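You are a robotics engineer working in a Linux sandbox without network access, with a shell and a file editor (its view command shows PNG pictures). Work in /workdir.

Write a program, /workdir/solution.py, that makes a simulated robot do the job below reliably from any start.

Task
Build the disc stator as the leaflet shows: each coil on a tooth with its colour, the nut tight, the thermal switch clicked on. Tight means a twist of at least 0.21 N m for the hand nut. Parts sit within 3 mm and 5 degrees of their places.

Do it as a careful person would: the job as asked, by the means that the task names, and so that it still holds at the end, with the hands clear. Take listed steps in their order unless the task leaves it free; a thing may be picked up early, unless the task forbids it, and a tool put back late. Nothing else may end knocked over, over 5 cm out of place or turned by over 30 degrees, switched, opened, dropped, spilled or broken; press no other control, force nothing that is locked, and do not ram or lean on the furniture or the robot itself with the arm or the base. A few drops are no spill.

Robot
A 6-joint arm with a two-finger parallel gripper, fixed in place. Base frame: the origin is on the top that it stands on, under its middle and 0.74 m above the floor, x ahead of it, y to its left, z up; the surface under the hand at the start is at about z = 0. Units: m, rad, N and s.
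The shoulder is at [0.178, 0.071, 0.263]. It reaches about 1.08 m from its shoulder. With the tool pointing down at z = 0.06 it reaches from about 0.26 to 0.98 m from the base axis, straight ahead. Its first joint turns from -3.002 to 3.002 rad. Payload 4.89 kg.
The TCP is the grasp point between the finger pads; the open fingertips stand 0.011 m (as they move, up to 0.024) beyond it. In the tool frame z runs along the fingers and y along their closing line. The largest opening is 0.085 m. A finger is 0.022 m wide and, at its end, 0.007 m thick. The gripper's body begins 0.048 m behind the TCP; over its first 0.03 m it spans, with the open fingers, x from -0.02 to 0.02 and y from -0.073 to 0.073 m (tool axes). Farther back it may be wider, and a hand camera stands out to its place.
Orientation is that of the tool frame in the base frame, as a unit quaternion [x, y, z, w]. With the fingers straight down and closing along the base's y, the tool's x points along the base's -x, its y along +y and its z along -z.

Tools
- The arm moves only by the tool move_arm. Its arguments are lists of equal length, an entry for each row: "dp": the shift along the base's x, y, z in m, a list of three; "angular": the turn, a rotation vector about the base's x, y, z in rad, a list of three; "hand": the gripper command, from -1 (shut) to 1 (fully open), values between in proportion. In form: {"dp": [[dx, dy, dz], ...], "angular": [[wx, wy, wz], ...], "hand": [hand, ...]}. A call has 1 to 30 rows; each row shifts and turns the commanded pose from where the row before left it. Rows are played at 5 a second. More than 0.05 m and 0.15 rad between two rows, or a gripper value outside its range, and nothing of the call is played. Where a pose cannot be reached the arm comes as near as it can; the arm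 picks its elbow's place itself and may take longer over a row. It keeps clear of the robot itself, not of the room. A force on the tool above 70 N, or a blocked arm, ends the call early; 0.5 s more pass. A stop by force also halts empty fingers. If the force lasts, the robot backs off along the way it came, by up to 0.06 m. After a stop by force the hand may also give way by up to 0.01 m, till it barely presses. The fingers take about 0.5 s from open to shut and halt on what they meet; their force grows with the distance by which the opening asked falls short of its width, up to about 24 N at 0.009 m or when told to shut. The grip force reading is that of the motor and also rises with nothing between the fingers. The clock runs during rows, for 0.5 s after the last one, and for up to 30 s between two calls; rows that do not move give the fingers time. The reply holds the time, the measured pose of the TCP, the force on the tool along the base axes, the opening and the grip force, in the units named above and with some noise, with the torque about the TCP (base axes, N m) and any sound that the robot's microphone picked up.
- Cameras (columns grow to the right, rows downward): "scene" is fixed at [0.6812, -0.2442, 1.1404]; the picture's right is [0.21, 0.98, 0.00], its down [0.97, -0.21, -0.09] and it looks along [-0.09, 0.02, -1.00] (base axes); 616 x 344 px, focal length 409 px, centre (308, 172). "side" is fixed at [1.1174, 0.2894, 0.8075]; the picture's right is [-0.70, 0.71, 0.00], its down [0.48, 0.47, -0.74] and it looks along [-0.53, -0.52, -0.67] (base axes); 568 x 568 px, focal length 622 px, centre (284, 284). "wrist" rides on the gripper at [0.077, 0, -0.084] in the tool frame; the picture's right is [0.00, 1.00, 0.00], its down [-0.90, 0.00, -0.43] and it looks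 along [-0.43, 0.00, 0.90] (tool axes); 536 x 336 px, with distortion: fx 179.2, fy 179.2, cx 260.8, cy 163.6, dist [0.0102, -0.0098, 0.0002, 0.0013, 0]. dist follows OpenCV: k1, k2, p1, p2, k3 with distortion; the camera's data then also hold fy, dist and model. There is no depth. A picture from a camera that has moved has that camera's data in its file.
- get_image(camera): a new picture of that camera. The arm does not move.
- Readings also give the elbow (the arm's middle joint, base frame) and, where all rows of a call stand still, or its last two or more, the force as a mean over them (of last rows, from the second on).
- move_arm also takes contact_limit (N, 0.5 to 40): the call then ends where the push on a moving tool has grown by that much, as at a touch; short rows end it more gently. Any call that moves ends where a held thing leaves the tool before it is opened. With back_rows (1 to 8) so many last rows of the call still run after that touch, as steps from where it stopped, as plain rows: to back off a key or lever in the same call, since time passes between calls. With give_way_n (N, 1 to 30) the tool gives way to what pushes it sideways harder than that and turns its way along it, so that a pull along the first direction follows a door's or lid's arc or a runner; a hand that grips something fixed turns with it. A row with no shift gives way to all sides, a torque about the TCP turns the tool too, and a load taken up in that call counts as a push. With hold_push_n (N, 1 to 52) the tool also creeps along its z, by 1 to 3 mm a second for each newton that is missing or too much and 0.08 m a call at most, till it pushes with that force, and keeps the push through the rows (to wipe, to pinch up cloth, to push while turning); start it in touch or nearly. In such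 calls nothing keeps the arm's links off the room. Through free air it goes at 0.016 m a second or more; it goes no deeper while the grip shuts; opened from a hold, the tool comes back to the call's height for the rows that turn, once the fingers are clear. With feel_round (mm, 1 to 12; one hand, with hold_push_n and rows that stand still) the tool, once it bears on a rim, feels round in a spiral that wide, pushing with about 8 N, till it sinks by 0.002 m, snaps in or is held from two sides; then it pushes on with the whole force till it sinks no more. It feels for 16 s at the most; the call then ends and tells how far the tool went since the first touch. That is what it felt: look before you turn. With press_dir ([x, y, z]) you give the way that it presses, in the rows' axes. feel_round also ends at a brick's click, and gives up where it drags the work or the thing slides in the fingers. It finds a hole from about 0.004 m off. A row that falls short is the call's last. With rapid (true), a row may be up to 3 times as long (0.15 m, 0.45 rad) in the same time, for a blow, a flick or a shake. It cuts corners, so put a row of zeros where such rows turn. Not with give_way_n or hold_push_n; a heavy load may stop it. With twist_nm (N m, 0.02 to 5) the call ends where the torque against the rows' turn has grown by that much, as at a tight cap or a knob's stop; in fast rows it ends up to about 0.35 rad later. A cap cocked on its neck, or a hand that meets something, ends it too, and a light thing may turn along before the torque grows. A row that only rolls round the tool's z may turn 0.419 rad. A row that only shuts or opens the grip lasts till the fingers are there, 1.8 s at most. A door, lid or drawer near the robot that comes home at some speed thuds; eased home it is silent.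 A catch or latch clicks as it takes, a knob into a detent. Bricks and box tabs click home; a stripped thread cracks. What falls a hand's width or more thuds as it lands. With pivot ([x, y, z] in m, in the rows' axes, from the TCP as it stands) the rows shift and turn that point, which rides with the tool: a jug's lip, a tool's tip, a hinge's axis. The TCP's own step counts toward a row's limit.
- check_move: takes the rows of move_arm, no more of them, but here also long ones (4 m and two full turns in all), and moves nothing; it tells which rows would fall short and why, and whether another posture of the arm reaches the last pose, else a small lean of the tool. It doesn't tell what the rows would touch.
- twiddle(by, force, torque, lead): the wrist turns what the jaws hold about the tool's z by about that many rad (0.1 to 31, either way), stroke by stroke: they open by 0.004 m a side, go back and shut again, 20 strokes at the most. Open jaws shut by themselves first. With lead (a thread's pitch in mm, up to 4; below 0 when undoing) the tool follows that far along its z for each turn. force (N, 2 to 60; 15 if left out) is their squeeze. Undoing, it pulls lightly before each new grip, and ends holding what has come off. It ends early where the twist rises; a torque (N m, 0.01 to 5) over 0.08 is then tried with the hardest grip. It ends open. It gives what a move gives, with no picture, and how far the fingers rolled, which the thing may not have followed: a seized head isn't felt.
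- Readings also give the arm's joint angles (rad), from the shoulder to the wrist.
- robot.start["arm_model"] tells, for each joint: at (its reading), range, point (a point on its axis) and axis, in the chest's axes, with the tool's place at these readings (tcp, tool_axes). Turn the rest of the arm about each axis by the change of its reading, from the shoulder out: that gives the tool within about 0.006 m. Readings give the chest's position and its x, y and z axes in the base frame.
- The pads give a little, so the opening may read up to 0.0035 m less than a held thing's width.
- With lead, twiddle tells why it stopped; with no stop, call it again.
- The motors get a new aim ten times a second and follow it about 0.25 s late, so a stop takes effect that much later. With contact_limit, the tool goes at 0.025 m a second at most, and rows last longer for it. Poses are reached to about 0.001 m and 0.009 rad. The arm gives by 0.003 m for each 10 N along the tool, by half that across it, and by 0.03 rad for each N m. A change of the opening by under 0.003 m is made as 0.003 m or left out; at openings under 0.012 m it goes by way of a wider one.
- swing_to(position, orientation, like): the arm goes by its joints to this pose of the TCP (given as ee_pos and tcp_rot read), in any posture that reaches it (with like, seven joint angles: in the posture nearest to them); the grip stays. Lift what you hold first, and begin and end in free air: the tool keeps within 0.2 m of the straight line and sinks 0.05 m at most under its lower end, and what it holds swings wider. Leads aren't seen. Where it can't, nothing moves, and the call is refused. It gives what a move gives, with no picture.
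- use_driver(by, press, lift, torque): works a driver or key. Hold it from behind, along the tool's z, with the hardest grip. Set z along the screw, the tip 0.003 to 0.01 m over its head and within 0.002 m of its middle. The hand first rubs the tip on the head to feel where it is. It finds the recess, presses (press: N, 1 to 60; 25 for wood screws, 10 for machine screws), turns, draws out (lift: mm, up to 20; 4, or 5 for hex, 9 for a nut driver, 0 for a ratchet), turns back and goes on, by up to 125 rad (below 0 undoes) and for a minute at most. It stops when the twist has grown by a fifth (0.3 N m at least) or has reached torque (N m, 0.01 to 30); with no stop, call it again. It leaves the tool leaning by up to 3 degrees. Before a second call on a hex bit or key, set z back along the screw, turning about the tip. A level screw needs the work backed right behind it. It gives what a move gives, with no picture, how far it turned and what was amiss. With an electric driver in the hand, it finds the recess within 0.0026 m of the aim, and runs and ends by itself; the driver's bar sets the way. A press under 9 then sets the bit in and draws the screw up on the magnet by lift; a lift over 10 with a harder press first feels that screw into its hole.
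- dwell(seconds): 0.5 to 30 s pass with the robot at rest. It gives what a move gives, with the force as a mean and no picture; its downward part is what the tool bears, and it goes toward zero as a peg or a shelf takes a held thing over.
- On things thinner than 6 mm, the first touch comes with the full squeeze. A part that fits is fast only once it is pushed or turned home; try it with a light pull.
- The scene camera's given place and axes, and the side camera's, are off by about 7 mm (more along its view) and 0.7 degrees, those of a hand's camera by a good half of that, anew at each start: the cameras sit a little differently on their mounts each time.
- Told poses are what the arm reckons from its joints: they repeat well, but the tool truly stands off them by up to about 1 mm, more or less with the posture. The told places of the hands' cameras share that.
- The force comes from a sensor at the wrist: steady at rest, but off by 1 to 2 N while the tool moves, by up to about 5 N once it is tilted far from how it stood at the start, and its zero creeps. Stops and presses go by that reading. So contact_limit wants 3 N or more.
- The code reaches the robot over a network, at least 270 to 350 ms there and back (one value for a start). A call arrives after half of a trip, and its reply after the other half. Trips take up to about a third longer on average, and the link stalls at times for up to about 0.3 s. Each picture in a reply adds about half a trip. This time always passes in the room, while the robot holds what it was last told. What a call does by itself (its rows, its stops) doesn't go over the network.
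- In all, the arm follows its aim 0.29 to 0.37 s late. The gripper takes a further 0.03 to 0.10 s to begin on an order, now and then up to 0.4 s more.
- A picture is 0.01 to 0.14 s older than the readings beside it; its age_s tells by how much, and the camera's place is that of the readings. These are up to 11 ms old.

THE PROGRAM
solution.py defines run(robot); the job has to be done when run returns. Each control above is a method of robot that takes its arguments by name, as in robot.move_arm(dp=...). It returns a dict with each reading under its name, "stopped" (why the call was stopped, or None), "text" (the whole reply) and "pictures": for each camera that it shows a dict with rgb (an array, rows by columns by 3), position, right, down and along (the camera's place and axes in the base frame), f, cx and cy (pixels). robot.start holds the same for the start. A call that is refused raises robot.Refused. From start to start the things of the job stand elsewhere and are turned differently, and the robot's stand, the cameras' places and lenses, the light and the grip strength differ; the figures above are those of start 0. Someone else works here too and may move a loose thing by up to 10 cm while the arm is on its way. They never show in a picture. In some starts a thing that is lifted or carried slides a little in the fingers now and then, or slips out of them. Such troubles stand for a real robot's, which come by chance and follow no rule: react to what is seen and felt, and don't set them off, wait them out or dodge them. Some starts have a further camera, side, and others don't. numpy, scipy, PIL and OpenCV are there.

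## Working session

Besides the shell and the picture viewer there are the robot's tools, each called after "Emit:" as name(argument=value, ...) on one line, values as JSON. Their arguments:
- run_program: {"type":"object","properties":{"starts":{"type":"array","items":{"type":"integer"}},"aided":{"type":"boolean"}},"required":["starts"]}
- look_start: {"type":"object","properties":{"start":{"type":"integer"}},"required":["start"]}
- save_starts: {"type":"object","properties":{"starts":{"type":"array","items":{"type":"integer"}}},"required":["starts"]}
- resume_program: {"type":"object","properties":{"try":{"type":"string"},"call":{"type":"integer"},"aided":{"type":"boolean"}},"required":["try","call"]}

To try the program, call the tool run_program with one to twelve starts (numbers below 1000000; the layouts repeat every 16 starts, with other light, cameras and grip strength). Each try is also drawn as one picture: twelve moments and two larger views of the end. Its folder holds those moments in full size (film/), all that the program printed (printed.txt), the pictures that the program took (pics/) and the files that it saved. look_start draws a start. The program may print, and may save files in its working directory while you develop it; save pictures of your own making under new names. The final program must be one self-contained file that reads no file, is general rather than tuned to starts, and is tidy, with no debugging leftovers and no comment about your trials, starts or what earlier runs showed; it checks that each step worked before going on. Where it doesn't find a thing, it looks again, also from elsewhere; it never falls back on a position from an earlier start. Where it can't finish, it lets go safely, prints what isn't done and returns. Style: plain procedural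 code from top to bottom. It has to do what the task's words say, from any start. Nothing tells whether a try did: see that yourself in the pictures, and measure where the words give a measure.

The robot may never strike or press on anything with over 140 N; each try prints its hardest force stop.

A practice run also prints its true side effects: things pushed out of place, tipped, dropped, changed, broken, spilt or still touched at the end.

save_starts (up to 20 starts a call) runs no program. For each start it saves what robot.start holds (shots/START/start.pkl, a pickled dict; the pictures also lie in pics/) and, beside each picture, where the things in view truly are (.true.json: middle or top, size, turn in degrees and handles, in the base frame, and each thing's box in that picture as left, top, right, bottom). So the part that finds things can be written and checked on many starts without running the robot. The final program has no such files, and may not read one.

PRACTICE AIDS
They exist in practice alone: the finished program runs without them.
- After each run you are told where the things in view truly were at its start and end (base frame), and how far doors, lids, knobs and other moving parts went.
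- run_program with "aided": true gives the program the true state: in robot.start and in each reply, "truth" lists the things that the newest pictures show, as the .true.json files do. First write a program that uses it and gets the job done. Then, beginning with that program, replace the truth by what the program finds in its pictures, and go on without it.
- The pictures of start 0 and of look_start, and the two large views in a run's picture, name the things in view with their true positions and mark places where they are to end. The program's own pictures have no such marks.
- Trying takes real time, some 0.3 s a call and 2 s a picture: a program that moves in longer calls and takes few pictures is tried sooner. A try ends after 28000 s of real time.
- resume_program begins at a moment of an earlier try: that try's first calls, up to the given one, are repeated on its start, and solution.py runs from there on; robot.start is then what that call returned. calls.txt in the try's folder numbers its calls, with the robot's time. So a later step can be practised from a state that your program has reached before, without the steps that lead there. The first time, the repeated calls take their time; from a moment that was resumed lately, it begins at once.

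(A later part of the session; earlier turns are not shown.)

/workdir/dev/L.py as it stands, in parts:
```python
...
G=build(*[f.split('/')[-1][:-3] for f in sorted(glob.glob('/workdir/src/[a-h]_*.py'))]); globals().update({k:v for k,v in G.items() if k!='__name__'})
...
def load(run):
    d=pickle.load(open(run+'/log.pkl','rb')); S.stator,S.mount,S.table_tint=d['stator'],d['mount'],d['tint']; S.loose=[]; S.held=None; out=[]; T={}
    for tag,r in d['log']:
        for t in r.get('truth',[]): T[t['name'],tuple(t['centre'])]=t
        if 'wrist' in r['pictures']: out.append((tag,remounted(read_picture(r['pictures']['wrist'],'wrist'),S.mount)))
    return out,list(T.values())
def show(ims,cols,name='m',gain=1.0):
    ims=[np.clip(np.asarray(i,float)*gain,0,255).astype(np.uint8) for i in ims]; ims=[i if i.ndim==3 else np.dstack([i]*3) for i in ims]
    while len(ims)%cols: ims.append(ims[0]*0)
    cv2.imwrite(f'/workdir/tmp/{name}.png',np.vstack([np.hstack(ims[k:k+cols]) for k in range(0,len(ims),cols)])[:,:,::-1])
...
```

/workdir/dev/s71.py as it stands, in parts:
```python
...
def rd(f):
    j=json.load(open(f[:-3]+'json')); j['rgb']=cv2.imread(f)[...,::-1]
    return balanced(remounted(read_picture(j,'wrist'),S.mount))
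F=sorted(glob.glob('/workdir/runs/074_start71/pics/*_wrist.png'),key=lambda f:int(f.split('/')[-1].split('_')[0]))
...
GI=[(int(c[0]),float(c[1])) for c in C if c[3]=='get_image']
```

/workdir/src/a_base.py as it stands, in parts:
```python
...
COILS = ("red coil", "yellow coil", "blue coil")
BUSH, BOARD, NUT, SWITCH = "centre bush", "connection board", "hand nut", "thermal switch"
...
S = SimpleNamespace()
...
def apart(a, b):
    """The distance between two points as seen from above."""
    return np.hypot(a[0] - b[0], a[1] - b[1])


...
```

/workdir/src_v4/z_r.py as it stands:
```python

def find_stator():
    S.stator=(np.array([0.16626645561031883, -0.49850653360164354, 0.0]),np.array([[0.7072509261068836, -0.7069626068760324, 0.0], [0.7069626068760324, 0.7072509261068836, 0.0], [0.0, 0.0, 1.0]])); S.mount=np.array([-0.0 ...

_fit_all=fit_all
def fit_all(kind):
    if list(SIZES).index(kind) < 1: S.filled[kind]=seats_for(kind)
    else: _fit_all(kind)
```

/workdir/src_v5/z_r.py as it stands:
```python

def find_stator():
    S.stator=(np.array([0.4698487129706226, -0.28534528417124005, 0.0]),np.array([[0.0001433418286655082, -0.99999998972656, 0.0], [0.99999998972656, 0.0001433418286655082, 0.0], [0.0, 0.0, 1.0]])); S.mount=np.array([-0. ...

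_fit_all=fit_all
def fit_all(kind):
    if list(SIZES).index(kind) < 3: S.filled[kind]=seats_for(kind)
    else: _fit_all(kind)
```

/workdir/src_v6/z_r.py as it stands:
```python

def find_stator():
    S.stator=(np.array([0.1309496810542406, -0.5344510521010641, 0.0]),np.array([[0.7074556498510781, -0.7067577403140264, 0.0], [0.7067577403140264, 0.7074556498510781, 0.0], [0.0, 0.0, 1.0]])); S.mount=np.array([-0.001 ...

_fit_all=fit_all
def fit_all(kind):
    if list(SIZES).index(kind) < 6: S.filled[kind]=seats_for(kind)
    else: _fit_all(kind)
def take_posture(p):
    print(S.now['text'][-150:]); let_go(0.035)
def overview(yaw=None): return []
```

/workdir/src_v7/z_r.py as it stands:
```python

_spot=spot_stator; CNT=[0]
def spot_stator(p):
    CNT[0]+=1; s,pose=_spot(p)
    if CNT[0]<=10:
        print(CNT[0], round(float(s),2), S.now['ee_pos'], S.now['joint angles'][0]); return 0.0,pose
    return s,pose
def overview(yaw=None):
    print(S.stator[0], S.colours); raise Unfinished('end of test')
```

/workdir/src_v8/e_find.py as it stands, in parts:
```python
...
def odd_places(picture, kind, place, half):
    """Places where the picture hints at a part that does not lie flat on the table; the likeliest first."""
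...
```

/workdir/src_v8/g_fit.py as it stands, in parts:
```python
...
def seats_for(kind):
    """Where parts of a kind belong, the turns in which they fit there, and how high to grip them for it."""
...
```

```bash
cd /workdir; cat src/d_parts.py; cat dev/s71.py; cat dev/ex71.py; ls runs/074*
```

```text
# ---------------------------------------------------------------- seeing the parts

def edges(points, normals, contrast, saturation=0.0):
    """Rows of point, normal and the weights of colours and saturation whose sum falls by about one at the edge."""
    return np.hstack([points, normals, np.tile([*contrast, saturation], (len(points), 1))])


def circle(radius, height, contrast, count=32):
    normals = np.array([heading(angle) for angle in np.arange(count) * 2 * PI / count])
    return edges(radius * normals + height * UP, normals, contrast)


def polygon(corners, offset, contrast):
    """The sides of a counter-clockwise polygon round the origin, moved outwards by an offset."""
    sides = []
    for a, b in zip(corners, np.roll(corners, -1, axis=0)):
        normal = np.cross(b - a, UP) / np.linalg.norm(b - a)
        sides.append(edges(np.linspace(a, b, 12)[1:-1] + offset * normal, np.tile(normal, (10, 1)), contrast))
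    return np.vstack(sides)


def hull_of(kind):
    """Points round both faces of a part, about its middle."""
    x, y, z = np.array(SIZES[kind]) / 2
    if kind in COILS:
        rim = polygon(COIL_HOLE, COIL_WALL, STILL)[:, :3]
    elif kind == SWITCH:
        rim = np.array([[-x, y, 0], [-x, -y, 0], [x, -y, 0], [x, y, 0]])
    else:
        rim = circle(x, 0.0, STILL)[:, :3]
    return np.vstack([rim + z * UP, rim - z * UP])


def depth_of(kind, axes):
    """How far a part with these axes reaches below its middle."""
    return -(hull_of(kind) @ axes[2]).min()


def on_side(axes):
    return abs(axes[2, 2]) < 0.5


def turned_over(axes):
    return axes * [1, -1, -1]


def levelled(kind, pose):
    """The pose without the lean that a part has when it rests partly on something else."""
    position, axes = pose
    normal = axes[:, np.argmax(np.abs(axes[2])) if kind == SWITCH else 2]
    if kind != SWITCH and on_side(axes):
        return pose
    lean = np.arccos(min(abs(normal[2]), 1.0))
    return position, turn(np.sign(normal[2]) * np.cross(normal, UP) / np.sinc(lean / PI)) @ axes


def silhouette(kind, axes, sight):
    points = hull_of(kind) @ axes.T
    flat = points[:, :2] - points[:, 2:] * sight[:2] / sight[2]
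    order = cv2.convexHull(np.float32(flat * 1000), returnPoints=False).ravel()
    order = np.append(order, order[0])
    steps = np.diff(flat[order], axis=0)
    lengths = np.append(0, np.cumsum(np.linalg.norm(steps, axis=1)))
    marks = (np.arange(48) + 0.5) / 48 * lengths[-1]
    normals = [heading(bearing(steps[k]) - PI / 2) for k in np.searchsorted(lengths, marks) - 1]
    points = np.column_stack([np.interp(marks, lengths, line) for line in points[order].T])
    return edges(points, normals, (-10, 0, 10)) if kind == BUSH else edges(points, normals, (0, 0, 0), 4.0)


def outline(kind, axes, sight):
    """The edges by which a part is known, about its middle, when it lies with these axes and is seen along sight."""
    top, contrast = SIZES[kind][2] / 2, np.array(CONTRASTS[kind])
    if kind != SWITCH and on_side(axes):
        return silhouette(kind, axes, sight)
    if kind != SWITCH and axes[2, 2] < 0:
        axes = turned_over(axes)
    if kind in COILS:
        hole = COIL_HOLE + top * UP
        rows = np.vstack([polygon(hole, COIL_WALL, contrast), polygon(hole, 0.0, -contrast)])
    elif kind == BOARD:
        rings = [circle(radius, 0.003 - top, contrast * side, 12)
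                 for radius, side in ((0.0288, -1), (0.0326, 1), (0.0368, -1), (0.0406, 1))]
        rows = np.vstack([circle(0.0448, 0.003 - top, -contrast - 0.25, 64)] + rings)
    elif kind == SWITCH:
        order = np.roll([0, 1, 2], 2 - np.argmax(np.abs(axes[2])))
        x, y, top = np.array(SIZES[kind])[order] / 2
        axes = axes[:, order] if axes[2, order[2]] > 0 else turned_over(axes[:, order])
        rows = polygon(np.array([[-x, y, top], [-x, -y, top], [x, -y, top], [x, y, top]]), 0.0, contrast)
        facing = rows[:, 3:6] @ axes.T @ sight < -0.1 * np.linalg.norm(sight)
        rows = np.vstack([rows, rows[facing] * [1, 1, -1, 1, 1, 1, 0.5, 0.5, 0.5, 0.5]])
    else:
        hole = -contrast / 2 - 0.5 if kind == NUT else [-0.8, -0.8, -0.8]
        rows = np.vstack([circle(SIZES[kind][0] / 2 - 0.0005, top, contrast), circle(0.0052, top, hole, 16)])
    return np.hstack([rows[:, :3] @ axes.T, rows[:, 3:6] @ axes.T, rows[:, 6:]])


def table_share(picture, points):
    """The share of some points at which the picture shows bare table."""
    pixels = project(picture, points)
    return np.mean(is_table(sample(picture.tints, pixels)) & in_view(picture, pixels))


def search(picture, kind, pose, half, most=1):
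    """Likely poses of a part within a square round a pose, at its height and with any turn about the upright."""
    sight = pose[0] - picture.position
    step = max(0.001, 0.9 * np.linalg.norm(sight) / picture.focal[0])
    reach = int((spread_of(kind) + 0.01) / step) + 3
    level = np.median(outline(kind, pose[1], sight)[:, 2])
    grid = square(half + reach * step, step) + pose[0]
    plan = cv2.GaussianBlur(sample(picture.layers, project(picture, grid + level * UP)), (0, 0), 0.6)
    yaws = np.arange(30 if kind in COILS else 15 if kind == SWITCH or on_side(pose[1]) else 1) * PI / 15
    scores = []
    for yaw in yaws:
        rows = outline(kind, turn(yaw * UP) @ pose[1], sight)
        flat = rows[:, :2] + (level - rows[:, 2:3]) * sight[:2] / sight[2]
        template = np.zeros((2 * reach + 1, 2 * reach + 1, 4), np.float32)
        for side in (-1, 1):
            x, y = np.rint(flat / step + 1.1 * side * rows[:, 3:5]).clip(-reach, reach).astype(int).T + reach
            np.add.at(template, (y, x), -side * rows[:, 6:] / len(rows))
        scores.append(cv2.matchTemplate(plan, template, cv2.TM_CCORR))
    best, which = np.max(scores, axis=0), np.argmax(scores, axis=0)
    peaks = np.argwhere((best == cv2.dilate(best, np.ones((reach // 2, reach // 2)))) & (best > 0.15))
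    peaks = sorted(peaks, key=lambda peak: -best[tuple(peak)])[:most]
    return [(grid[y + reach, x + reach], turn(yaws[which[y, x]] * UP) @ pose[1]) for y, x in peaks]


def refine(pictures, kind, pose, freedom):
    """Fits a part's outline to the edges in some pictures; returns the pose and the share of the outline found."""
    outlines = [outline(kind, pose[1], pose[0] - picture.position) for picture in pictures]
    sources = np.repeat(np.arange(len(pictures)), [len(rows) for rows in outlines])
    freedom = np.array(freedom) * [1, 1, 1, 1, 1, kind not in ROUND or on_side(pose[1])]
    contrasts, offsets = np.vstack(outlines)[:, None, 6:], np.arange(-16, 17) / 4

    def moved(values):
        return pose[0] + (values * freedom)[:3], turn((values * freedom)[3:])

    def shown(values, outwards=0.0):
        position, rotation = moved(values)
        return np.vstack([project(picture, position + (rows[:, :3] + outwards * rows[:, 3:6]) @ rotation.T)
                          for picture, rows in zip(pictures, outlines)])

    def misses(values):
        return np.append(((shown(values) - found) * normals).sum(1) * strong, 0.3 * values)

    values = np.zeros(6)
    for nearness in (4.0, 2.5, 1.5):
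        pixels = shown(values)
        normals = shown(values, 0.0005) - pixels
        normals /= np.linalg.norm(normals, axis=1, keepdims=True) + 1e-9
        lines = pixels[:, None] + offsets[:, None] * normals[:, None]
        profile = np.vstack([sample(picture.layers, lines[sources == k]) for k, picture in enumerate(pictures)])
        profile = (profile * contrasts).sum(2)
        fall = profile[:, :-8] - profile[:, 8:]
        peak = (fall * np.exp(-0.5 * (offsets[4:-4] / nearness) ** 2)).argmax(1)
        strength = fall[np.arange(len(fall)), peak]
        weight = np.maximum(fall - 0.6 * strength[:, None], 1e-9) * (np.abs(np.arange(25) - peak[:, None]) <= 5)
        found = pixels + normals * ((weight @ offsets[4:-4]) / weight.sum(1))[:, None]
        strong = strength > 0.2
        values = least_squares(misses, values, loss="soft_l1", f_scale=0.4, max_nfev=12).x
    position, rotation = moved(values)
    slack = 0.5 + 0.0003 * pictures[0].focal[0] / np.linalg.norm(position - pictures[0].position)
    there = strong & (np.abs(misses(values)[:-6]) < slack)
    return (position, rotation @ pose[1]), there.sum() / (40 * len(pictures) if kind == SWITCH else len(there))


def face_points(kind, pose):
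    """Points on a part's upper face, just inside its outline, or on its waist if it lies on its side."""
    if kind != SWITCH and on_side(pose[1]):
        waist = (hull_of(kind) * [1, 1, 0]) @ pose[1].T
        return pose[0] + waist[waist[:, 2] > 0.5 * waist[:, 2].max()]
    rows = outline(kind, pose[1], -UP)[:64 if kind == BOARD else 32 if kind in ROUND else 40]
    return pose[0] + rows[:, :3] - 0.003 * rows[:, 3:6]


def has_its_colour(picture, kind, pose):
    seen = np.median(sample(picture.tints, project(picture, face_points(kind, pose))), axis=0)
    return np.linalg.norm(seen - TINTS[kind]) < 0.04 + 0.55 * np.linalg.norm(TINTS[kind])


def resting_poses(kind, place, toppled=False):
    """The ways in which a part lies on the table at a place, as it was laid out or also after toppling."""
    ways = [np.eye(3)]
    if kind == SWITCH or toppled and kind != BOARD:
        rolls = (0, PI, 1.92) if kind in COILS else (0, PI / 2) if kind == SWITCH else (0,)
        ways += [turn([0, PI / 2, 0]) @ turn(roll * UP) for roll in rolls]
    return [(np.array([*place[:2], depth_of(kind, axes)]), axes) for axes in ways]


def loose_part(kind, pose, quality=1.0, sharpness=0.0, is_flat=True):
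    return SimpleNamespace(kind=kind, pose=pose, top=pose[0][2] + depth_of(kind, pose[1]), quality=quality,
                           sharpness=sharpness, is_flat=is_flat, is_read=False, is_stuck=False)


def parts_in(picture, kind, place, half):
    """The parts of a kind that the picture shows on the table, within a square round a place; best first."""
    parts = []
    for rest in resting_poses(kind, place):
        for pose in search(picture, kind, rest, half, most=100):
            ring = pose[0] + circle(spread_of(kind) + 0.012, 0.0, STILL)[:, :3]
            if table_share(picture, ring) > 0.4 and has_its_colour(picture, kind, pose):
                pose, quality = refine([picture], kind, pose, ON_TABLE)
                sharpness = quality / np.sqrt(np.linalg.norm(pose[0] - picture.position))
                if quality > (0.8 if kind == SWITCH else 0.5 if kind == BOARD else 0.6):
                    parts.append(loose_part(kind, pose, quality, sharpness))
    return sorted(parts, key=lambda part: -part.quality)


def fit_anyhow(pictures, kind, place):
    """The pose and quality of a part that may lie raised, aslant or on its side, where the first picture shows it."""
    ray, fits = place - pictures[0].position, []
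    for rest, axes in resting_poses(kind, place, toppled=True):
        for lift in np.arange(0, 0.056, 0.007):
            guess = place + ray * (rest[2] + lift - place[2]) / ray[2], axes
            for position, turned in sum((search(picture, kind, guess, 0.015) for picture in pictures), []):
                leans = [STILL] + [0.4 * heading(a) for a in np.arange(6) * PI / 3 if lift and not on_side(axes)]
                fits += [refine(pictures, kind, (position, turn(lean) @ turned), ANYHOW) for lean in leans]
    for _ in range(3):
        fits = [refine(pictures, kind, pose, ANYHOW) for pose, _ in sorted(fits, key=lambda fit: -fit[1])[:8]]
    return max(fits, key=lambda fit: fit[1], default=(None, 0.0))
from L import *
import json,re
G['log']=lambda *a:None
rec('033_start71'); S.filled={}
def rd(f):
    j=json.load(open(f[:-3]+'json')); j['rgb']=cv2.imread(f)[...,::-1]
    return balanced(remounted(read_picture(j,'wrist'),S.mount))
F=sorted(glob.glob('/workdir/runs/074_start71/pics/*_wrist.png'),key=lambda f:int(f.split('/')[-1].split('_')[0]))
C=[l.split() for l in open('/workdir/runs/074_start71/calls.txt')]
GI=[(int(c[0]),float(c[1])) for c in C if c[3]=='get_image']
from s71 import *
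from multiprocessing import Pool
cv2.setNumThreads(1)
J=[json.load(open(f[:-3]+'json')) for f in F]
def ray(j):
    ax=np.column_stack([j['right'],j['down'],j['along']]); return np.array(j['position']),ax@np.array([0,-np.sin(0.2),np.cos(0.2)])
def meet(ks):
    A=np.zeros((3,3)); b=np.zeros(3); R_=[ray(J[k]) for k in ks]
    for p,d in R_: M=np.eye(3)-np.outer(d,d); A+=M; b+=M@p
    x=np.linalg.solve(A+1e-6*np.eye(3),b); return x,[np.linalg.norm(np.cross(x-p,d)) for p,d in R_],[np.linalg.norm(x-p) for p,d in R_]
groups=[]; k=78; first=77
while k<352:
    x,e,dist=meet([k,k+1,k+2])
    if max(e)<0.012 and all(abs(d-0.2)<0.015 or abs(d-0.3)<0.02 for d in dist): groups.append((first,k,x)); k+=3
    else: first=k; k+=1
def bare(p,pose): return table_share(p,pose[0]*[1,1,0]+circle(spread_of(BUSH)+0.015,0.0,STILL)[:,:3])
def one(g):
    first,k,x=g; P=[rd(F[i]) for i in (first,k,k+1,k+2)]
    pose,q=fit_anyhow(P,BUSH,x)
    if pose is None: return None
    return dict(k=k,pose=pose,q=q,col=sum(has_its_colour(p,BUSH,pose) for p in P),lie=can_lie(BUSH,pose),foot=pose[0][2]-depth_of(BUSH,pose[1]),bare=[bare(p,pose) for p in P])
if __name__=='__main__':
    print(len(groups))
    with Pool(2) as p: out=[o for o in p.map(one,groups) if o]
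    pickle.dump(out,open('/workdir/tmp/ex71.pkl','wb'))
    for o in out:
        if o['q']>0.28 and o['col']>2 and o['lie']:
            print(o['k'],'TRUE ' if apart(o['pose'][0],[0.355,-0.395])<0.02 else 'false',(o['pose'][0]-S.stator[0])@S.stator[1],'q %.2f foot %.3f'%(o['q'],o['foot']),np.round(o['bare'],2))
runs/074_start182:
calls.txt
film
film.png
pics
printed.txt
solution.py

runs/074_start183:
calls.txt
film
film.png
pics
printed.txt
solution.py

runs/074_start184:
calls.txt
film
film.png
pics
printed.txt
solution.py

runs/074_start185:
calls.txt
film
film.png
pics
printed.txt
solution.py

runs/074_start186:
calls.txt
film
film.png
pics
printed.txt
solution.py

runs/074_start187:
calls.txt
film
film.png
pics
printed.txt
solution.py

runs/074_start188:
calls.txt
film
film.png
pics
printed.txt
solution.py

runs/074_start189:
calls.txt
film
film.png
pics
printed.txt
solution.py

runs/074_start190:
calls.txt
film
film.png
pics
printed.txt
solution.py

runs/074_start191:
calls.txt
film
film.png
pics
printed.txt
solution.py

runs/074_start199:
calls.txt
film
film.png
pics
printed.txt
solution.py

runs/074_start71:
calls.txt
film
film.png
pics
printed.txt
solution.py
```

```bash
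cd /workdir; cat src/f_handle.py src/g_fit.py
```

```text
# ---------------------------------------------------------------- picking up and putting down

def grips_on(part):
    """Where the fingers can close on a part: the middle, direction and width of each grip, and a cost if it is poor."""
    position, axes = levelled(part.kind, part.pose)
    if part.kind == SWITCH:
        return [(position, bearing(axes[:, k]), SIZES[SWITCH][k], 0.0) for k in range(3) if abs(axes[2, k]) < 0.6]
    if on_side(axes):
        return [(position, bearing(axes[:, 2]) + angle, width, 0.3 * (width > 0.05))
                for angle, width in zip((PI / 2, 0), SIZES[part.kind][1:])]
    if part.kind in COILS:
        return [(position + axes @ [x, side * y, 0], bearing(axes[:, 0]) + side * angle, width, poorness)
                for x, y, angle, width, poorness in COIL_GRIPS for side in ((1, -1) if angle else (1,))]
    return [(position, angle, 0.034 if part.kind == BUSH else 0.032, 0.0) for angle in np.arange(12) * PI / 12]


def grasps_on(part, grips, pitches, tip_height):
    """Tool poses for some grips, in the part's frame, with the fingertips so high above the part's foot."""
    grasps, level = [], levelled(part.kind, part.pose)
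    foot = depth_of(part.kind, level[1])
    for middle, direction, width, poorness in grips:
        for yaw in (direction + PI / 2, direction - PI / 2):
            for pitch in pitches:
                axes = tool_axes(yaw, pitch)
                tip = middle + 0.008 * np.sin(pitch) * heading(yaw)
                tip[2] += tip_height - foot + 0.011 * abs(np.sin(pitch))
                grasp = compose(invert(level), backed((tip, axes), tip_length(width)))
                pose = compose(part.pose, grasp)
                cost = sum(strain(backed(pose, back), width + GRIP_PLAY, part) for back in (0, 0.05, LOOK_BACK))
                grasps.append(SimpleNamespace(pose=grasp, width=width, pitch=pitch,
                                              cost=cost + 0.3 * pitch ** 2 + effort(pose) + poorness))
    return [grasp for grasp in grasps if grasp.cost < np.inf]


def can_grasp(part, grasp):
    pose = compose(part.pose, grasp.pose)
    return within_reach(backed(pose, LOOK_BACK), pose)


def plan_fitting(part, seats):
    """The easiest upright grasp that also suits one of the seats, and that seat; or None."""
    if part.pose[1][2, 2] < 0.9 or not part.is_flat:
        return None
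    options = []
    grips = grips_on(part)[:1] if part.kind in COILS + (SWITCH,) else grips_on(part)
    grasps = {height: grasps_on(part, grips, [0.0], height) for height in {seat.tip_height for seat in seats}}
    for seat in seats:
        for grasp in grasps[seat.tip_height]:
            for yaw in seat.turns:
                pose = seat.pose[0], turn(yaw * UP) @ seat.pose[1]
                tool = compose(pose, grasp.pose)
                cost = sum(strain(backed(tool, back), grasp.width + GRIP_PLAY, S.stator) for back in (0, 0.07))
                options.append((grasp.cost + cost + 0.01 * abs(posture_of(tool)[5]), grasp, pose))
    for cost, grasp, pose in sorted(options, key=lambda option: option[0])[:4]:
        tool = compose(pose, grasp.pose)
        if cost < 0.6 and can_grasp(part, grasp) and within_reach(backed(tool, 0.07), tool):
            return grasp, pose
    return None


def uprightness(kind, axes):
    """One for a part that stands as it is fitted; coils and the bush are alike at both ends."""
    return abs(axes[2, 2]) if kind in COILS + (BUSH,) else axes[2, 2]


def ways_to_shift(part):
    """Grasps for moving a part elsewhere, easiest first, each with the axes that the part is to have there."""
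    options, level = [], levelled(part.kind, part.pose)[1]
    pitches = np.radians([-45, -40, -30, -20, -10, 0, 10, 20, 30, 40, 45, 50, 55])
    heights = (0.006,) if part.kind == BOARD else (0.003,) if part.is_flat else (0.004, 0.011)
    for grasp in sum((grasps_on(part, grips_on(part), pitches, height) for height in heights), []):
        for tilt in (0, PI / 2, -PI / 2):
            axes = turn(tilt * level @ grasp.pose[1][:, 1]) @ level
            gain = uprightness(part.kind, axes) > min(uprightness(part.kind, level) + 0.5, 0.7)
            if -0.8 < grasp.pitch + tilt < 1.0 and (gain or tilt == 0):
                options.append((grasp.cost + (0 if gain else 1), grasp, axes))
    return sorted(options, key=lambda option: option[0])[:15]


def pick(part, grasp, rest):
    """Looks at a part once more from above the grasp, takes it and lifts it."""
    set_opening(grasp.width + GRIP_PLAY)
    travel(backed(compose(part.pose, grasp.pose), LOOK_BACK))
    confirm(part, take_picture())
    pose = compose(part.pose, grasp.pose)
    if np.linalg.norm(here()[0] - backed(pose, LOOK_BACK)[0]) > 0.02:
        travel(backed(pose, LOOK_BACK))
    glide(backed(pose, 0.035))
    settle(backed(pose, 0.035))
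    if not feel_to(pose):
        set_opening(0.0)
    forget(part)
    log('grip', part.kind, S.now["opening"], here()[0] - pose[0])
    if abs(S.now["opening"] - grasp.width) > (0.004 if grasp.width < 0.05 and part.is_flat else 0.012):
        is_there = S.now["opening"] > 0.01
        let_go(grasp.width + GRIP_PLAY)
        if is_there:
            examine(part.kind, part.pose[0], look_at(part.pose[0], 0.22))
        raise Setback(f"the fingers did not close on the {part.kind}")
    position, axes = compose(invert(here()), part.pose)
    position[1] = invert(grasp.pose)[0][1]
    S.held = SimpleNamespace(kind=part.kind, width=S.now["opening"], pose=(position, axes), rest=rest)
    glide(backed(pose, 0.06))


def let_go(opening):
    """Opens the fingers and draws them back."""
    S.held = None
    set_opening(opening)
    play(*rows_through([backed(here(), 0.06)]))


def free_spots(kind):
    """Bare places on the table that the upright hand reaches with ease, the handiest first."""
    disc = square(0.05, 0.0125).reshape(-1, 3)
    spots = []
    for x in np.arange(-0.12, 0.33, 0.03):
        for y in np.arange(-0.42, 0.43, 0.03):
            spot = on_stator(x, y, 0.0)
            room = room_at(spot[None] + 0.01 * UP)[0] - spread_of(kind)
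            if 0.38 < apart(spot, SHOULDER) < 0.8 and bearing(spot - SHOULDER) > -1.35 and room > 0.025:
                if any(table_share(view, spot + disc) > 0.97 for view in S.views):
                    spots.append((apart(spot, here()[0]) + 20 * max(0.07 - room, 0), spot))
    return [spot for _, spot in sorted(spots, key=lambda spot: spot[0])]


def put_down():
    """Sets the held part down on a free spot, lying as its entry rest tells, where it is easy to take again."""
    kind, options = S.held.kind, []
    for rank, spot in enumerate(free_spots(kind)[:50]):
        for yaw in np.arange(16) * PI / 8:
            axes = turn(yaw * UP) @ S.held.rest
            pose = spot + depth_of(kind, axes) * UP, axes
            tool = tool_for(pose)
            cost = sum(strain(backed(tool, back), S.held.width + GRIP_PLAY, floor=-0.004) for back in (0, 0.06))
            askew = np.sin(bearing(axes[:, 0]) - bearing(spot - SHOULDER)) ** 2
            options.append((cost + 0.1 * askew + effort(tool) + 0.003 * rank, tool, pose))
    for cost, tool, pose in sorted(options, key=lambda option: option[0])[:150]:
        part = loose_part(kind, pose)
        handy = abs(pose[1][2, 2]) > 0.7 or any(way[0] < 0.8 for way in ways_to_shift(part))
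        above, behind = shifted(tool, 0.03 * UP), backed(tool, 0.06)
        if cost < 4 and handy and within_reach(above, tool, behind, shifted(behind, 0.05 * UP)):
            travel(above)
            feel_to(shifted(tool, -0.004 * UP), 5)
            log('down', kind, pose[0], cost, here()[0] - tool[0])
            let_go(S.held.width + GRIP_PLAY)
            S.last_seen = pose[0] * [1, 1, 0]
            if kind == NUT:
                S.nut_top = pose[1][:, 2]
            return
    raise Unfinished(f"there is no free spot for the {kind}")


def shift_aside(part):
    """Moves a part that lies awkwardly to a free spot, and stands it up; behind the post that takes a folded wrist."""
    ways = {}
    for S.wrist in (-1, 1):
        ways[S.wrist] = ways_to_shift(part)
    for side in sorted(ways, key=lambda side: ways[side][0][0] - 0.15 * side if ways[side] else np.inf):
        for cost, grasp, rest in ways[side]:
            if cost < (10 if part.is_flat else 4):
                fold_wrist(side)
                if can_grasp(part, grasp):
                    log('shift', part.kind, part.pose[0], side, cost, grasp.pitch, grasp.width)
                    pick(part, grasp, rest)
                    put_down()
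                    fold_wrist(1)
                    survey(S.last_seen)
                    return
    log('ways', [(side, [w[0] for w in ways[side][:3]]) for side in ways])
    part.is_stuck = True
    raise Setback(f"a {part.kind} lies out of reach")


def fetch(kind, seats):
    """Takes a part so that it can go straight down on a seat, moving it first if need be; returns where it goes."""
    for _ in range(5):
        look_for(kind, len(seats))
        parts = sorted(known(kind), key=lambda part: -part.quality)[:len(seats)]
        part = min(parts, key=lambda part: apart(part.pose[0], S.stator[0]))
        if kind == SWITCH and part.is_flat and not part.is_read:
            read_switch(part)
        if kind == NUT and part.pose[1][:, 2] @ S.nut_top < -0.5:
            part.pose = part.pose[0], turned_over(part.pose[1])
        plan = plan_fitting(part, seats)
        if plan:
            pick(part, plan[0], part.pose[1])
            return plan[1]
        shift_aside(part)
    raise Setback(f"the {kind} could not be laid ready")


# ---------------------------------------------------------------- fitting

def seats_for(kind):
    """Where parts of a kind belong, the turns in which they fit there, and how high to grip them for it."""
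    def seat(radius, angle, foot, turns, tip_height):
        pose = on_stator(*(radius * heading(angle)[:2]), foot + SIZES[kind][2] / 2), turn(angle * UP) @ S.stator[1]
        return SimpleNamespace(pose=pose, turns=turns, tip_height=tip_height)

    if kind in COILS:
        return [seat(COIL_RING, angle, SEAT, [0.0], 0.013 if abs(np.cos(angle)) < 0.6 else 0.008)
                for angle, colour in zip(TOOTH_ANGLES, S.colours) if colour == kind]
    if kind == SWITCH:
        return [seat(TAB_RING, 0.0, SEAT, [PI / 2, -PI / 2], 0.008)]
    foot, tip_height = {BUSH: (SEAT, 0.009), BOARD: (BOARD_SEAT, 0.007), NUT: (NUT_SEAT, 0.003)}[kind]
    return [seat(0.0, 0.0, foot, np.arange(8) * PI / 4, tip_height)]


def is_seated(picture, kind, seat, lift=0.0):
    """Whether the picture shows a part on its seat; the bush is known there as a light disc on the dark core."""
    if kind == BUSH:
        rings = (seat.pose[0] + circle(radius, SIZES[BUSH][2] / 2, STILL)[:, :3] for radius in (0.0135, 0.0205))
        inner, outer = (sample(picture.rgb, project(picture, ring))[:, 1] for ring in rings)
        log('seated', kind, np.percentile(inner / (outer + 1), 20))
        return np.percentile(inner / (outer + 1), 20) > 1.3
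    pose = seat.pose[0] + lift * UP, turn(seat.turns[0] * UP) @ seat.pose[1]
    found, quality = refine([picture], kind, pose, ON_SEAT)
    log('seated', kind, (found[0] - pose[0]) * 1000, quality, has_its_colour(picture, kind, pose))
    return quality > 0.45 and apart(found[0], pose[0]) < 0.0025 and has_its_colour(picture, kind, pose)


def free_seats(kind):
    """The seats that still lack their part; the nut counts from the moment it is on the stud."""
    picture = look_at(on_stator(0.02, 0, TOOTH_TOP), 0.24, pitch=0.1)
    lifts = (NUT_TRAVEL, NUT_TRAVEL / 2, 0.0) if kind == NUT else (0.0,)
    seats = [(any(is_seated(picture, kind, seat, lift) for lift in lifts), seat) for seat in seats_for(kind)]
    S.filled[kind] = [seat for is_filled, seat in seats if is_filled]
    return [seat for is_filled, seat in seats if not is_filled]


def measure_slide():
    """Sees how far the held part has slid down between the fingers."""
    picture, expected = take_picture(), compose(here(), S.held.pose)
    seen, quality = max((refine([picture], S.held.kind, shifted(expected, -slide * UP), IN_HAND)
                         for slide in (0.0, 0.004, 0.008, 0.012)), key=lambda fit: fit[1])
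    log('held', S.held.kind, (seen[0] - expected[0]) * 1000, quality)
    if quality > 0.25 and expected[0][2] - seen[0][2] > 0.0015:
        S.held.pose = compose(invert(here()), shifted(expected, (seen[0] - expected[0]) * UP))
    return quality > 0.25


def tool_for(pose):
    """The tool pose that puts the held part at a pose."""
    return compose(pose, invert(S.held.pose))


def height_over(pose):
    return here()[0][2] - tool_for(pose)[0][2]


def bring_over(pose, height):
    """Carries the held part so high above a pose."""
    travel(shifted(tool_for(pose), height * UP))
    if not measure_slide():
        raise Setback(f"the {S.held.kind} has moved in the fingers")
    settle(shifted(tool_for(pose), height * UP))


def lower_to(pose, force=6):
    """Lowers the held part straight down until it bears, or to just below a pose."""
    feel_to(shifted(here(), -(height_over(pose) + 0.005) * UP), force)
    log('lower', S.held.kind, (here()[0] - tool_for(pose)[0]) * 1000, S.now["force"])


def press(force, **options):
    play([STILL] * 10, [STILL] * 10, hold_push_n=force, **options)


def is_down(pose, margin):
    """Whether the held part is down at a pose, allowing for how it has slid in the fingers."""
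    if height_over(pose) > margin:
        measure_slide()
    return height_over(pose) <= margin


def slide_on(kind, pose):
    """Lowers a coil over its tooth, or the bush or the board over the stud."""
    entry = (TOOTH_TOP if kind in COILS else STUD_TOP) - pose[0][2] + SIZES[kind][2] / 2
    bring_over(pose, entry + 0.012)
    lower_to(pose)
    for force in (9, 14):
        if not is_down(pose, 0.0012):
            press(force, feel_round=3)
            lower_to(pose)
    if not is_down(pose, 0.0017):
        glide(shifted(here(), (entry + 0.012 - height_over(pose)) * UP))
        raise Setback(f"the {kind} did not go down")
    let_go(S.held.width + 0.009)


def shows_collar():
    """Whether the upper face of the held nut is uneven: the collar that belongs underneath shades it."""
    picture, middle = take_picture(), compose(here(), S.held.pose)[0]
    face = np.vstack([circle(radius, SIZES[NUT][2] / 2, STILL)[:, :3] for radius in np.linspace(0.008, 0.0125, 4)])
    dark, light = np.percentile(sample(picture.rgb, project(picture, middle + face))[:, 1], [8, 70])
    log('collar', 1 - dark / light)
    return dark < 0.7 * light


def start_nut(pose):
    """Sets the nut on the stud and turns it into the thread."""
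    bring_over(pose, NUT_TRAVEL + 0.015)
    if shows_collar():
        S.held.pose = S.held.pose[0], turned_over(S.held.pose[1])
        S.held.rest = turned_over(S.held.rest)
        raise Setback("the hand nut is upside down")
    lower_to(pose, 5)
    if not is_down(pose, NUT_TRAVEL + 0.002):
        press(6, feel_round=2)
    if not is_down(pose, NUT_TRAVEL + 0.002) or height_over(pose) < NUT_TRAVEL / 3:
        glide(shifted(here(), 0.03 * UP))
        raise Setback("the hand nut did not meet the thread")
    step = (ROLL_LIMIT - 0.1 - S.now["joint angles"][6]) / 15
    play([STILL] * 15, [-step * UP] * 15, hold_push_n=4)
    let_go(SIZES[NUT][0] + GRIP_PLAY)


def tighten_nut():
    """Runs the nut down until the wrist feels the twist, and then makes sure that it sits on the board."""
    width = SIZES[NUT][0]
    grip = on_stator(0, 0, NUT_SEAT + 0.0065 + tip_length(width)), tool_axes(posture_of(here())[0] + PI)
    set_opening(width + GRIP_PLAY)
    travel(backed(grip, 0.04))
    for twist in NUT_TWISTS:
        settle(grip)
        stop = note(S.robot.twiddle(by=13, torque=twist, lead=THREAD_PITCH))["stopped"]
        log('twiddle', twist, stop, S.now["fingers rolled"], [l for l in S.now["text"].split("\n") if "heard" in l], S.now["moment"], (here()[0] - grip[0]) * 1000)
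        if stop:
            break
    let_go(width + GRIP_PLAY)
    if "twist" not in (stop or ""):
        raise Setback("the hand nut did not come tight")
    if not is_seated(look_at(on_stator(0, 0, NUT_SEAT), 0.2, pitch=-0.35), NUT, seats_for(NUT)[0]):
        raise Setback("the hand nut is not down on the board")


def has_snapped():
    return "snap" in S.now["text"]


def click_on_switch(pose):
    """Presses the switch home on its tab until it is heard to snap."""
    for force in (22, 32):
        bring_over(pose, 0.025)
        lower_to(pose, 5)
        if not has_snapped() and not is_down(pose, 0.004):
            press(force, feel_round=2)
        if not has_snapped() and is_down(pose, 0.004):
            press(force)
        log('pressed', (here()[0] - tool_for(pose)[0]) * 1000, S.now["force"], has_snapped())
        if has_snapped():
            S.is_clicked = True
            let_go(S.held.width + GRIP_PLAY)
            return
        glide(shifted(here(), 0.025 * UP))
    raise Setback("the thermal switch did not click on")


def press_on_switch():
    """Presses with the shut fingers on a switch that has come onto its tab without a snap."""
    top = on_stator(TAB_RING, 0, SEAT + SIZES[SWITCH][2] + tip_length(0)), tool_axes(posture_of(here())[0] + PI)
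    set_opening(0.0)
    travel(backed(top, 0.03))
    feel_to(top, 5)
    press(32)
    log('pressed on', (here()[0] - top[0]) * 1000, S.now["force"], has_snapped())
    S.is_clicked = has_snapped() or here()[0][2] < top[0][2] + 0.002
    let_go(GRIP_PLAY)


def fit_next(kind):
    """Fits one more part of a kind, unless the stator is seen to carry them all; true if it does."""
    seats = free_seats(kind)
    if not seats and kind == SWITCH and not S.is_clicked:
        press_on_switch()
        return False
    if not seats:
        if kind == NUT:
            tighten_nut()
        return True
    pose = fetch(kind, seats)
    if kind == NUT:
        start_nut(pose)
    elif kind == SWITCH:
        click_on_switch(pose)
    else:
        slide_on(kind, pose)
    return False


def fit_all(kind):
    """Fits all parts of a kind, starting afresh with an empty hand after each setback."""
    for _ in range(16):
        try:
            if S.held is not None:
                put_down()
            fold_wrist(1)
            if fit_next(kind):
                S.loose = [part for part in S.loose if part.kind != kind]
                return
        except (Setback, S.robot.Refused) as setback:
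            print(f"Trying again: {setback}.")
            log('SETBACK', setback)
    raise Unfinished(f"the {kind} could not be fitted")


def withdraw():
    """Sets down what is held and raises the hand."""
    with suppress(Unfinished, Setback, S.robot.Refused):
        if S.held is not None:
            put_down()
    with suppress(Setback, S.robot.Refused):
        if S.held is not None:
            feel_to(shifted(here(), -here()[0][2] * UP), 5)
            let_go(S.held.width + GRIP_PLAY)
        glide(shifted(here(), max(0.2 - here()[0][2], 0) * UP))


def run(robot):
    S.robot, S.now, S.opening, S.wrist, S.table_tint = robot, robot.start, FULL_OPENING, 1, np.zeros(2)
    S.held, S.last_seen, S.loose, S.filled, S.views, S.nut_top, S.is_clicked = None, None, [], {}, [], UP, False
    to_do = [*COILS, BUSH, BOARD, NUT, SWITCH]
    try:
        take_posture(posture_of(here()))
        find_stator()
        for view in overview():
            survey(*view)
        while to_do:
            fit_all(to_do[0])
            to_do.pop(0)
    except (Unfinished, Setback, robot.Refused) as reason:
        print(f"Stopped: {reason}. Not done: {', '.join(to_do)}.")
    else:
        print("The stator is built.")
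    withdraw()
```

```bash
cd /workdir; cat runs/074_start71/printed.txt; cat dev/L.py; cat dev/shim.py; cat src/z_r.py; nproc
```

```text
Trying again: the blue coil slipped out of the fingers.
Trying again: the centre bush slipped out of the fingers.
Trying again: the fingers did not close on the centre bush.
Trying again: the fingers did not close on the centre bush.
The stator is built.
import sys,pickle,time,glob; sys.path.insert(0,'../src')
def build(*names):
    src=''.join(open(f'/workdir/src/{n}.py').read() for n in names); g={'__name__':'sol'}; exec(compile(src,'sol','exec'),g); return g
G=build(*[f.split('/')[-1][:-3] for f in sorted(glob.glob('/workdir/src/[a-h]_*.py'))]); globals().update({k:v for k,v in G.items() if k!='__name__'})
np.set_printoptions(precision=3,suppress=True,linewidth=160)
RUNS=sorted(glob.glob('/workdir/runs/01[23]_*'))
S.wrist=1
def load(run):
    d=pickle.load(open(run+'/log.pkl','rb')); S.stator,S.mount,S.table_tint=d['stator'],d['mount'],d['tint']; S.loose=[]; S.held=None; out=[]; T={}
    for tag,r in d['log']:
        for t in r.get('truth',[]): T[t['name'],tuple(t['centre'])]=t
        if 'wrist' in r['pictures']: out.append((tag,remounted(read_picture(r['pictures']['wrist'],'wrist'),S.mount)))
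    return out,list(T.values())
def show(ims,cols,name='m',gain=1.0):
    ims=[np.clip(np.asarray(i,float)*gain,0,255).astype(np.uint8) for i in ims]; ims=[i if i.ndim==3 else np.dstack([i]*3) for i in ims]
    while len(ims)%cols: ims.append(ims[0]*0)
    cv2.imwrite(f'/workdir/tmp/{name}.png',np.vstack([np.hstack(ims[k:k+cols]) for k in range(0,len(ims),cols)])[:,:,::-1])
def rec(run):
    d=pickle.load(open(glob.glob(f'/workdir/runs/{run}*')[0]+'/rec.pkl','rb')); S.stator,S.mount,S.table_tint,S.colours=d['stator'],d['mount'],d['tint'],d['colours']; S.loose=[]; S.held=None; S.views=[]
    for r in d['rec']:
        cam=list(r['pic'])[0]; r['p']=read_picture(r['pic'][cam],cam)
        if cam=='wrist': r['p']=remounted(r['p'],S.mount)
        r['tool']=(np.array(r['now']['ee_pos']),Rotation.from_quat(r['now']['tcp_rot']).as_matrix())
    return d['rec']
def crop(p,centre,half=55,z=3,marks=(),gain=1.3):
    u=project(p,centre).round().astype(int); im=cv2.getRectSubPix(p.rgb*gain,(2*half+1,2*half+1),(float(u[0]),float(u[1]))); im=cv2.resize(im,None,fx=z,fy=z,interpolation=cv2.INTER_CUBIC)
    for pts,col in marks:
        for q in (project(p,pts)-u+half+0.5)*z-0.5: cv2.circle(im,(int(round(q[0])),int(round(q[1]))),1,col,-1)
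    return im
import sys,pickle,glob
d=pickle.load(open(glob.glob(f'/workdir/runs/{sys.argv[1]}*')[0]+'/rec.pkl','rb'))
open('/workdir/src/z_r.py','w').write(f'''
def find_stator():
    S.stator=(np.array({d['stator'][0].tolist()}),np.array({d['stator'][1].tolist()})); S.mount=np.array({d['mount'].tolist()}); S.table_tint=np.array({d['tint'].tolist()}); S.colours={d['colours']}
''')
open('/workdir/src/z_r.py','a').write(f'''
_fit_all=fit_all
def fit_all(kind):
    if list(SIZES).index(kind) < {sys.argv[2]}: S.filled[kind]=seats_for(kind)
    else: _fit_all(kind)
''')

def find_stator():
    S.stator=(np.array([0.16632264587682374, -0.4982558301413957, 0.0]),np.array([[0.7044730759236687, -0.7097307132276615, 0.0], [0.7097307132276615, 0.7044730759236687, 0.0], [0.0, 0.0, 1.0]])); S.mount=np.array([0.005448503583757257, -3.417723316650275e-06, 0.0043921544921309025, -0.0030094088450536177, 0.00425405419113825, 0.0034054492402345784]); S.table_tint=np.array([0.0039539337158203125, -0.12306880950927734]); S.colours=['blue coil', 'red coil', 'yellow coil', 'blue coil', 'red coil', 'yellow coil', 'blue coil', 'red coil', 'yellow coil']

_fit_all=fit_all
def fit_all(kind):
    if list(SIZES).index(kind) < 1: S.filled[kind]=seats_for(kind)
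    else: _fit_all(kind)
def fit_all(kind, f=fit_all):
    if kind == "blue coil": raise Unfinished("test over")
    f(kind)
def odd_places(*a, f=odd_places, n=[0]):
    n[0] += 1
    if n[0] > 3: raise Unfinished("test: search too long")
    return f(*a)
2
```

```bash
cd /workdir/dev; cat > h71.py <<'EOF'
from s71 import *
G['log']=lambda *a: print(*a) if a[0] in('hint',) else None
print(len(F),len(GI))
for k in range(60,90):
    j=json.load(open(F[k][:-3]+'json')); print(k,F[k].split('/')[-1],GI[k] if k<len(GI) else None,np.round(j['position'],3),np.round(j['along'],2))
EOF
python3 h71.py; sed -n 355,420p ../runs/074_start71/calls.txt | cut -c1-150
```

```text
387 387
60 332_wrist.png (291, 590.8) [ 0.21  -0.408  0.198] [ 0.16  0.29 -0.94]
61 338_wrist.png (296, 631.9) [ 0.334 -0.217  0.132] [-0.5  -0.76 -0.41]
62 341_wrist.png (299, 636.6) [ 0.228 -0.378  0.244] [-0.18 -0.07 -0.98]
63 357_wrist.png (314, 666.8) [ 0.31  -0.224  0.272] [ 0.17 -0.39 -0.91]
64 362_wrist.png (319, 678.5) [ 0.333 -0.666  0.224] [-0.4  -0.17 -0.9 ]
65 368_wrist.png (325, 690.8) [ 0.1   -0.427  0.175] [ 0.03 -0.43 -0.9 ]
66 375_wrist.png (331, 699.7) [ 0.168 -0.453  0.287] [ 0.13 -0.31 -0.94]
67 380_wrist.png (336, 706.8) [ 0.271 -0.326  0.224] [ 0.36  0.24 -0.9 ]
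68 386_wrist.png (342, 719.1) [ 0.122 -0.41   0.175] [ 0.39 -0.18 -0.9 ]
69 392_wrist.png (348, 728.1) [ 0.149 -0.47   0.287] [ 0.31 -0.13 -0.94]
70 395_wrist.png (351, 730.5) [ 0.149 -0.471  0.286] [ 0.31 -0.13 -0.94]
71 401_wrist.png (356, 735.5) [ 0.273 -0.418  0.226] [ 0.43  0.   -0.9 ]
72 412_wrist.png (367, 750.6) [ 0.149 -0.471  0.286] [ 0.31 -0.13 -0.94]
73 415_wrist.png (370, 753.9) [ 0.282 -0.418  0.272] [ 0.43  0.   -0.9 ]
74 419_wrist.png (374, 768.8) [ 0.405 -0.419  0.213] [-0.43  0.   -0.9 ]
75 423_wrist.png (377, 779.0) [ 0.323 -0.372  0.213] [ 0.22 -0.37 -0.9 ]
76 426_wrist.png (380, 789.3) [ 0.324 -0.466  0.213] [ 0.21  0.37 -0.9 ]
77 430_wrist.png (384, 804.9) [ 0.198 -0.267  0.317] [-0.59  0.25 -0.77]
78 435_wrist.png (388, 818.5) [-0.054 -0.422  0.348] [-0.04  0.04 -1.  ]
79 438_wrist.png (391, 830.2) [ 0.156 -0.598  0.35 ] [-0.43  0.   -0.9 ]
80 441_wrist.png (394, 839.1) [ 0.395 -0.781  0.349] [-0.43  0.   -0.9 ]
81 444_wrist.png (397, 847.2) [ 0.55  -0.626  0.35 ] [-0.43 -0.   -0.9 ]
82 447_wrist.png (400, 855.6) [ 0.338 -0.412  0.349] [-0.43 -0.   -0.9 ]
83 451_wrist.png (403, 862.9) [ 0.418 -0.419  0.271] [-0.43  0.   -0.9 ]
84 454_wrist.png (406, 875.4) [ 0.234 -0.318  0.228] [-0.34  0.   -0.94]
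85 457_wrist.png (409, 881.5) [ 0.189 -0.292  0.229] [ 0.17 -0.29 -0.94]
86 460_wrist.png (412, 888.1) [ 0.189 -0.344  0.228] [ 0.17  0.3  -0.94]
87 464_wrist.png (416, 903.5) [ 0.256 -0.332  0.231] [-0.34  0.   -0.94]
88 468_wrist.png (419, 909.6) [ 0.214 -0.307  0.231] [ 0.17 -0.29 -0.94]
89 471_wrist.png (422, 916.2) [ 0.214 -0.357  0.23 ] [ 0.17  0.3  -0.94]
355 735.2 s move_arm
356 735.5 s get_image
357 737.0 s move_arm
358 738.1 s move_arm
359 739.2 s move_arm
360 741.9 s move_arm
361 743.8 s move_arm
362 745.1 s move_arm
363 746.6 s move_arm
364 747.7 s move_arm
365 748.1 s check_move
366 750.3 s move_arm
367 750.6 s get_image
368 751.2 s check_move
369 753.5 s move_arm
370 753.9 s get_image
371 760.0 s check_move
372 767.0 s move_arm
373 768.5 s move_arm
374 768.8 s get_image
375 773.1 s check_move
376 778.7 s move_arm
377 779.0 s get_image
378 783.4 s check_move
379 789.0 s move_arm
380 789.3 s get_image
381 793.8 s check_move
382 800.9 s move_arm
383 804.6 s move_arm
384 804.9 s get_image
385 810.0 s check_move
386 817.0 s move_arm
387 818.1 s move_arm
388 818.5 s get_image
389 823.7 s check_move
390 829.9 s move_arm
391 830.2 s get_image
392 835.3 s check_move
393 838.8 s move_arm
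394 839.1 s get_image
395 844.0 s check_move
396 846.9 s move_arm
397 847.2 s get_image
398 852.3 s check_move
399 855.3 s move_arm
400 855.6 s get_image
401 860.6 s check_move
402 862.5 s move_arm
403 862.9 s get_image
404 872.1 s check_move
405 875.0 s move_arm
406 875.4 s get_image
407 876.0 s check_move
408 881.2 s move_arm
409 881.5 s get_image
410 882.2 s check_move
411 887.8 s move_arm
412 888.1 s get_image
413 892.8 s check_move
414 899.8 s move_arm
415 903.1 s move_arm
416 903.5 s get_image
417 904.1 s check_move
418 909.3 s move_arm
419 909.6 s get_image
420 910.2 s check_move
```

```bash
cd /workdir/dev; cat > h71.py <<'EOF'
from s71 import *
G['log']=lambda *a: print(*a) if a[0] in('hint',) else None
out=pickle.load(open('/workdir/tmp/ex71.pkl','rb'))
for o in out:
    if apart(o['pose'][0],[0.355,-0.395])<0.03 or o['q']>0.4: print(o['k'],o['pose'][0],'q %.2f'%o['q'],o['col'],o['lie'],'foot %.3f'%o['foot'],np.round(o['bare'],2),o['pose'][1][:,2])
for kind in COILS: S.filled[kind]=seats_for(kind)
ims=[]
for k in (72,73,74,83):
    p=rd(F[k]); print(k)
    if k>72: print(odd_places(p,BUSH,np.array([0.345,-0.42,0]),0.85*0.28))
    ims.append(p.rgb)
show(ims,2)
EOF
time python3 h71.py
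```

```text
116 [ 0.186 -0.43   0.041] q 0.43 1 False foot 0.023 [0.06 0.03 0.   0.  ] [0.358 0.933 0.046]
126 [-0.001 -0.616  0.009] q 0.41 4 True foot -0.008 [0.   0.38 0.34 0.34] [-0.68   0.732 -0.05 ]
130 [-0.215 -0.142  0.037] q 0.47 1 False foot 0.019 [0.   0.22 0.28 0.09] [0.725 0.673 0.142]
144 [ 0.355 -0.395  0.017] q 0.55 4 True foot -0.000 [0.88 1.   1.   1.  ] [ 0.32   0.947 -0.018]
180 [-0.089 -0.529  0.005] q 0.45 4 True foot -0.013 [0.16 0.5  0.59 0.56] [-0.696  0.704 -0.142]
208 [-0.209 -0.149  0.039] q 0.43 1 False foot 0.019 [0.   0.25 0.03 0.  ] [ 0.582  0.773 -0.253]
219 [ 0.355 -0.394  0.018] q 0.51 4 True foot 0.000 [0.5 1.  1.  1. ] [0.317 0.942 0.108]
251 [-0.029 -0.581  0.023] q 0.54 4 True foot 0.005 [0.44 0.53 0.41 0.47] [ 0.701  0.707 -0.094]
267 [ 0.132 -0.586  0.022] q 0.42 4 True foot 0.005 [0.19 0.44 0.38 0.38] [0.614 0.789 0.001]
277 [-0.041 -0.589  0.025] q 0.49 4 True foot 0.007 [0.44 0.47 0.41 0.47] [ 0.673  0.732 -0.106]
303 [ 0.001 -0.645  0.02 ] q 0.41 4 False foot 0.003 [0.41 0.38 0.38 0.38] [0.654 0.756 0.006]
310 [-0.03  -0.621  0.06 ] q 0.41 2 True foot 0.042 [0.53 0.38 0.44 0.38] [-0.766  0.637 -0.092]
314 [ 0.04  -0.488  0.012] q 0.41 4 False foot -0.007 [0.   0.53 0.56 0.59] [-0.705  0.69   0.167]
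317 [ 0.083 -0.445  0.027] q 0.44 4 True foot 0.008 [0.   0.31 0.38 0.38] [-0.784  0.591  0.19 ]
350 [ 0.356 -0.395  0.019] q 0.57 4 True foot 0.001 [0.53 1.   1.   1.  ] [0.299 0.954 0.018]
72
73
hint centre bush [ 0.33  -0.615 -0.032] 0.875 False
hint centre bush [ 0.359 -0.393  0.009] 0.8125 False
hint centre bush [ 0.504 -0.519  0.028] 0.5833333333333334 False
hint centre bush [ 0.127 -0.444  0.05 ] 0.5416666666666666 False
hint centre bush [ 0.294 -0.484  0.052] 0.5208333333333334 False
hint centre bush [ 0.262 -0.516  0.069] 0.5 False
hint centre bush [ 0.262 -0.45   0.066] 0.4791666666666667 False
hint centre bush [ 0.228 -0.51   0.071] 0.4791666666666667 True
hint centre bush [ 0.584 -0.372  0.035] 0.4583333333333333 False
[array([ 0.33 , -0.615, -0.032]), array([ 0.359, -0.393,  0.009]), array([ 0.504, -0.519,  0.028]), array([ 0.127, -0.444,  0.05 ]), array([ 0.294, -0.484,  0.052]), array([ 0.262, -0.516,  0.069]), array([ 0.262, -0.45 ,  0.066]), array([ 0.584, -0.372,  0.035])]
74
hint centre bush [ 0.353 -0.394  0.008] 0.8125 False
hint centre bush [ 0.254 -0.362  0.041] 0.6041666666666666 False
hint centre bush [ 0.322 -0.593  0.002] 0.5416666666666666 False
hint centre bush [ 0.249 -0.552  0.059] 0.5 False
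hint centre bush [ 0.266 -0.514  0.081] 0.4583333333333333 True
[array([ 0.353, -0.394,  0.008]), array([ 0.254, -0.362,  0.041]), array([ 0.322, -0.593,  0.002]), array([ 0.249, -0.552,  0.059])]
83
hint centre bush [ 0.306 -0.622 -0.043] 0.8333333333333334 False
hint centre bush [ 0.356 -0.396  0.027] 0.7916666666666666 False
hint centre bush [ 0.203 -0.318  0.03 ] 0.7708333333333334 False
hint centre bush [ 0.233 -0.347  0.022] 0.6041666666666666 False
hint centre bush [ 0.256 -0.469  0.069] 0.6041666666666666 True
hint centre bush [ 0.272 -0.537  0.099] 0.6041666666666666 False
hint centre bush [ 0.224 -0.424  0.039] 0.5416666666666666 False
hint centre bush [ 0.21  -0.603  0.029] 0.5 False
hint centre bush [ 0.238 -0.51   0.067] 0.5 True
hint centre bush [ 0.249 -0.553  0.032] 0.4791666666666667 False
hint centre bush [ 0.309 -0.503  0.095] 0.4583333333333333 False
[array([ 0.306, -0.622, -0.043]), array([ 0.356, -0.396,  0.027]), array([ 0.203, -0.318,  0.03 ]), array([ 0.233, -0.347,  0.022]), array([ 0.272, -0.537,  0.099]), array([ 0.224, -0.424,  0.039]), array([ 0.21 , -0.603,  0.029]), array([ 0.249, -0.553,  0.032]), array([ 0.309, -0.503,  0.095])]
real	0m11.901s
user	0m11.813s
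sys	0m0.296s
```

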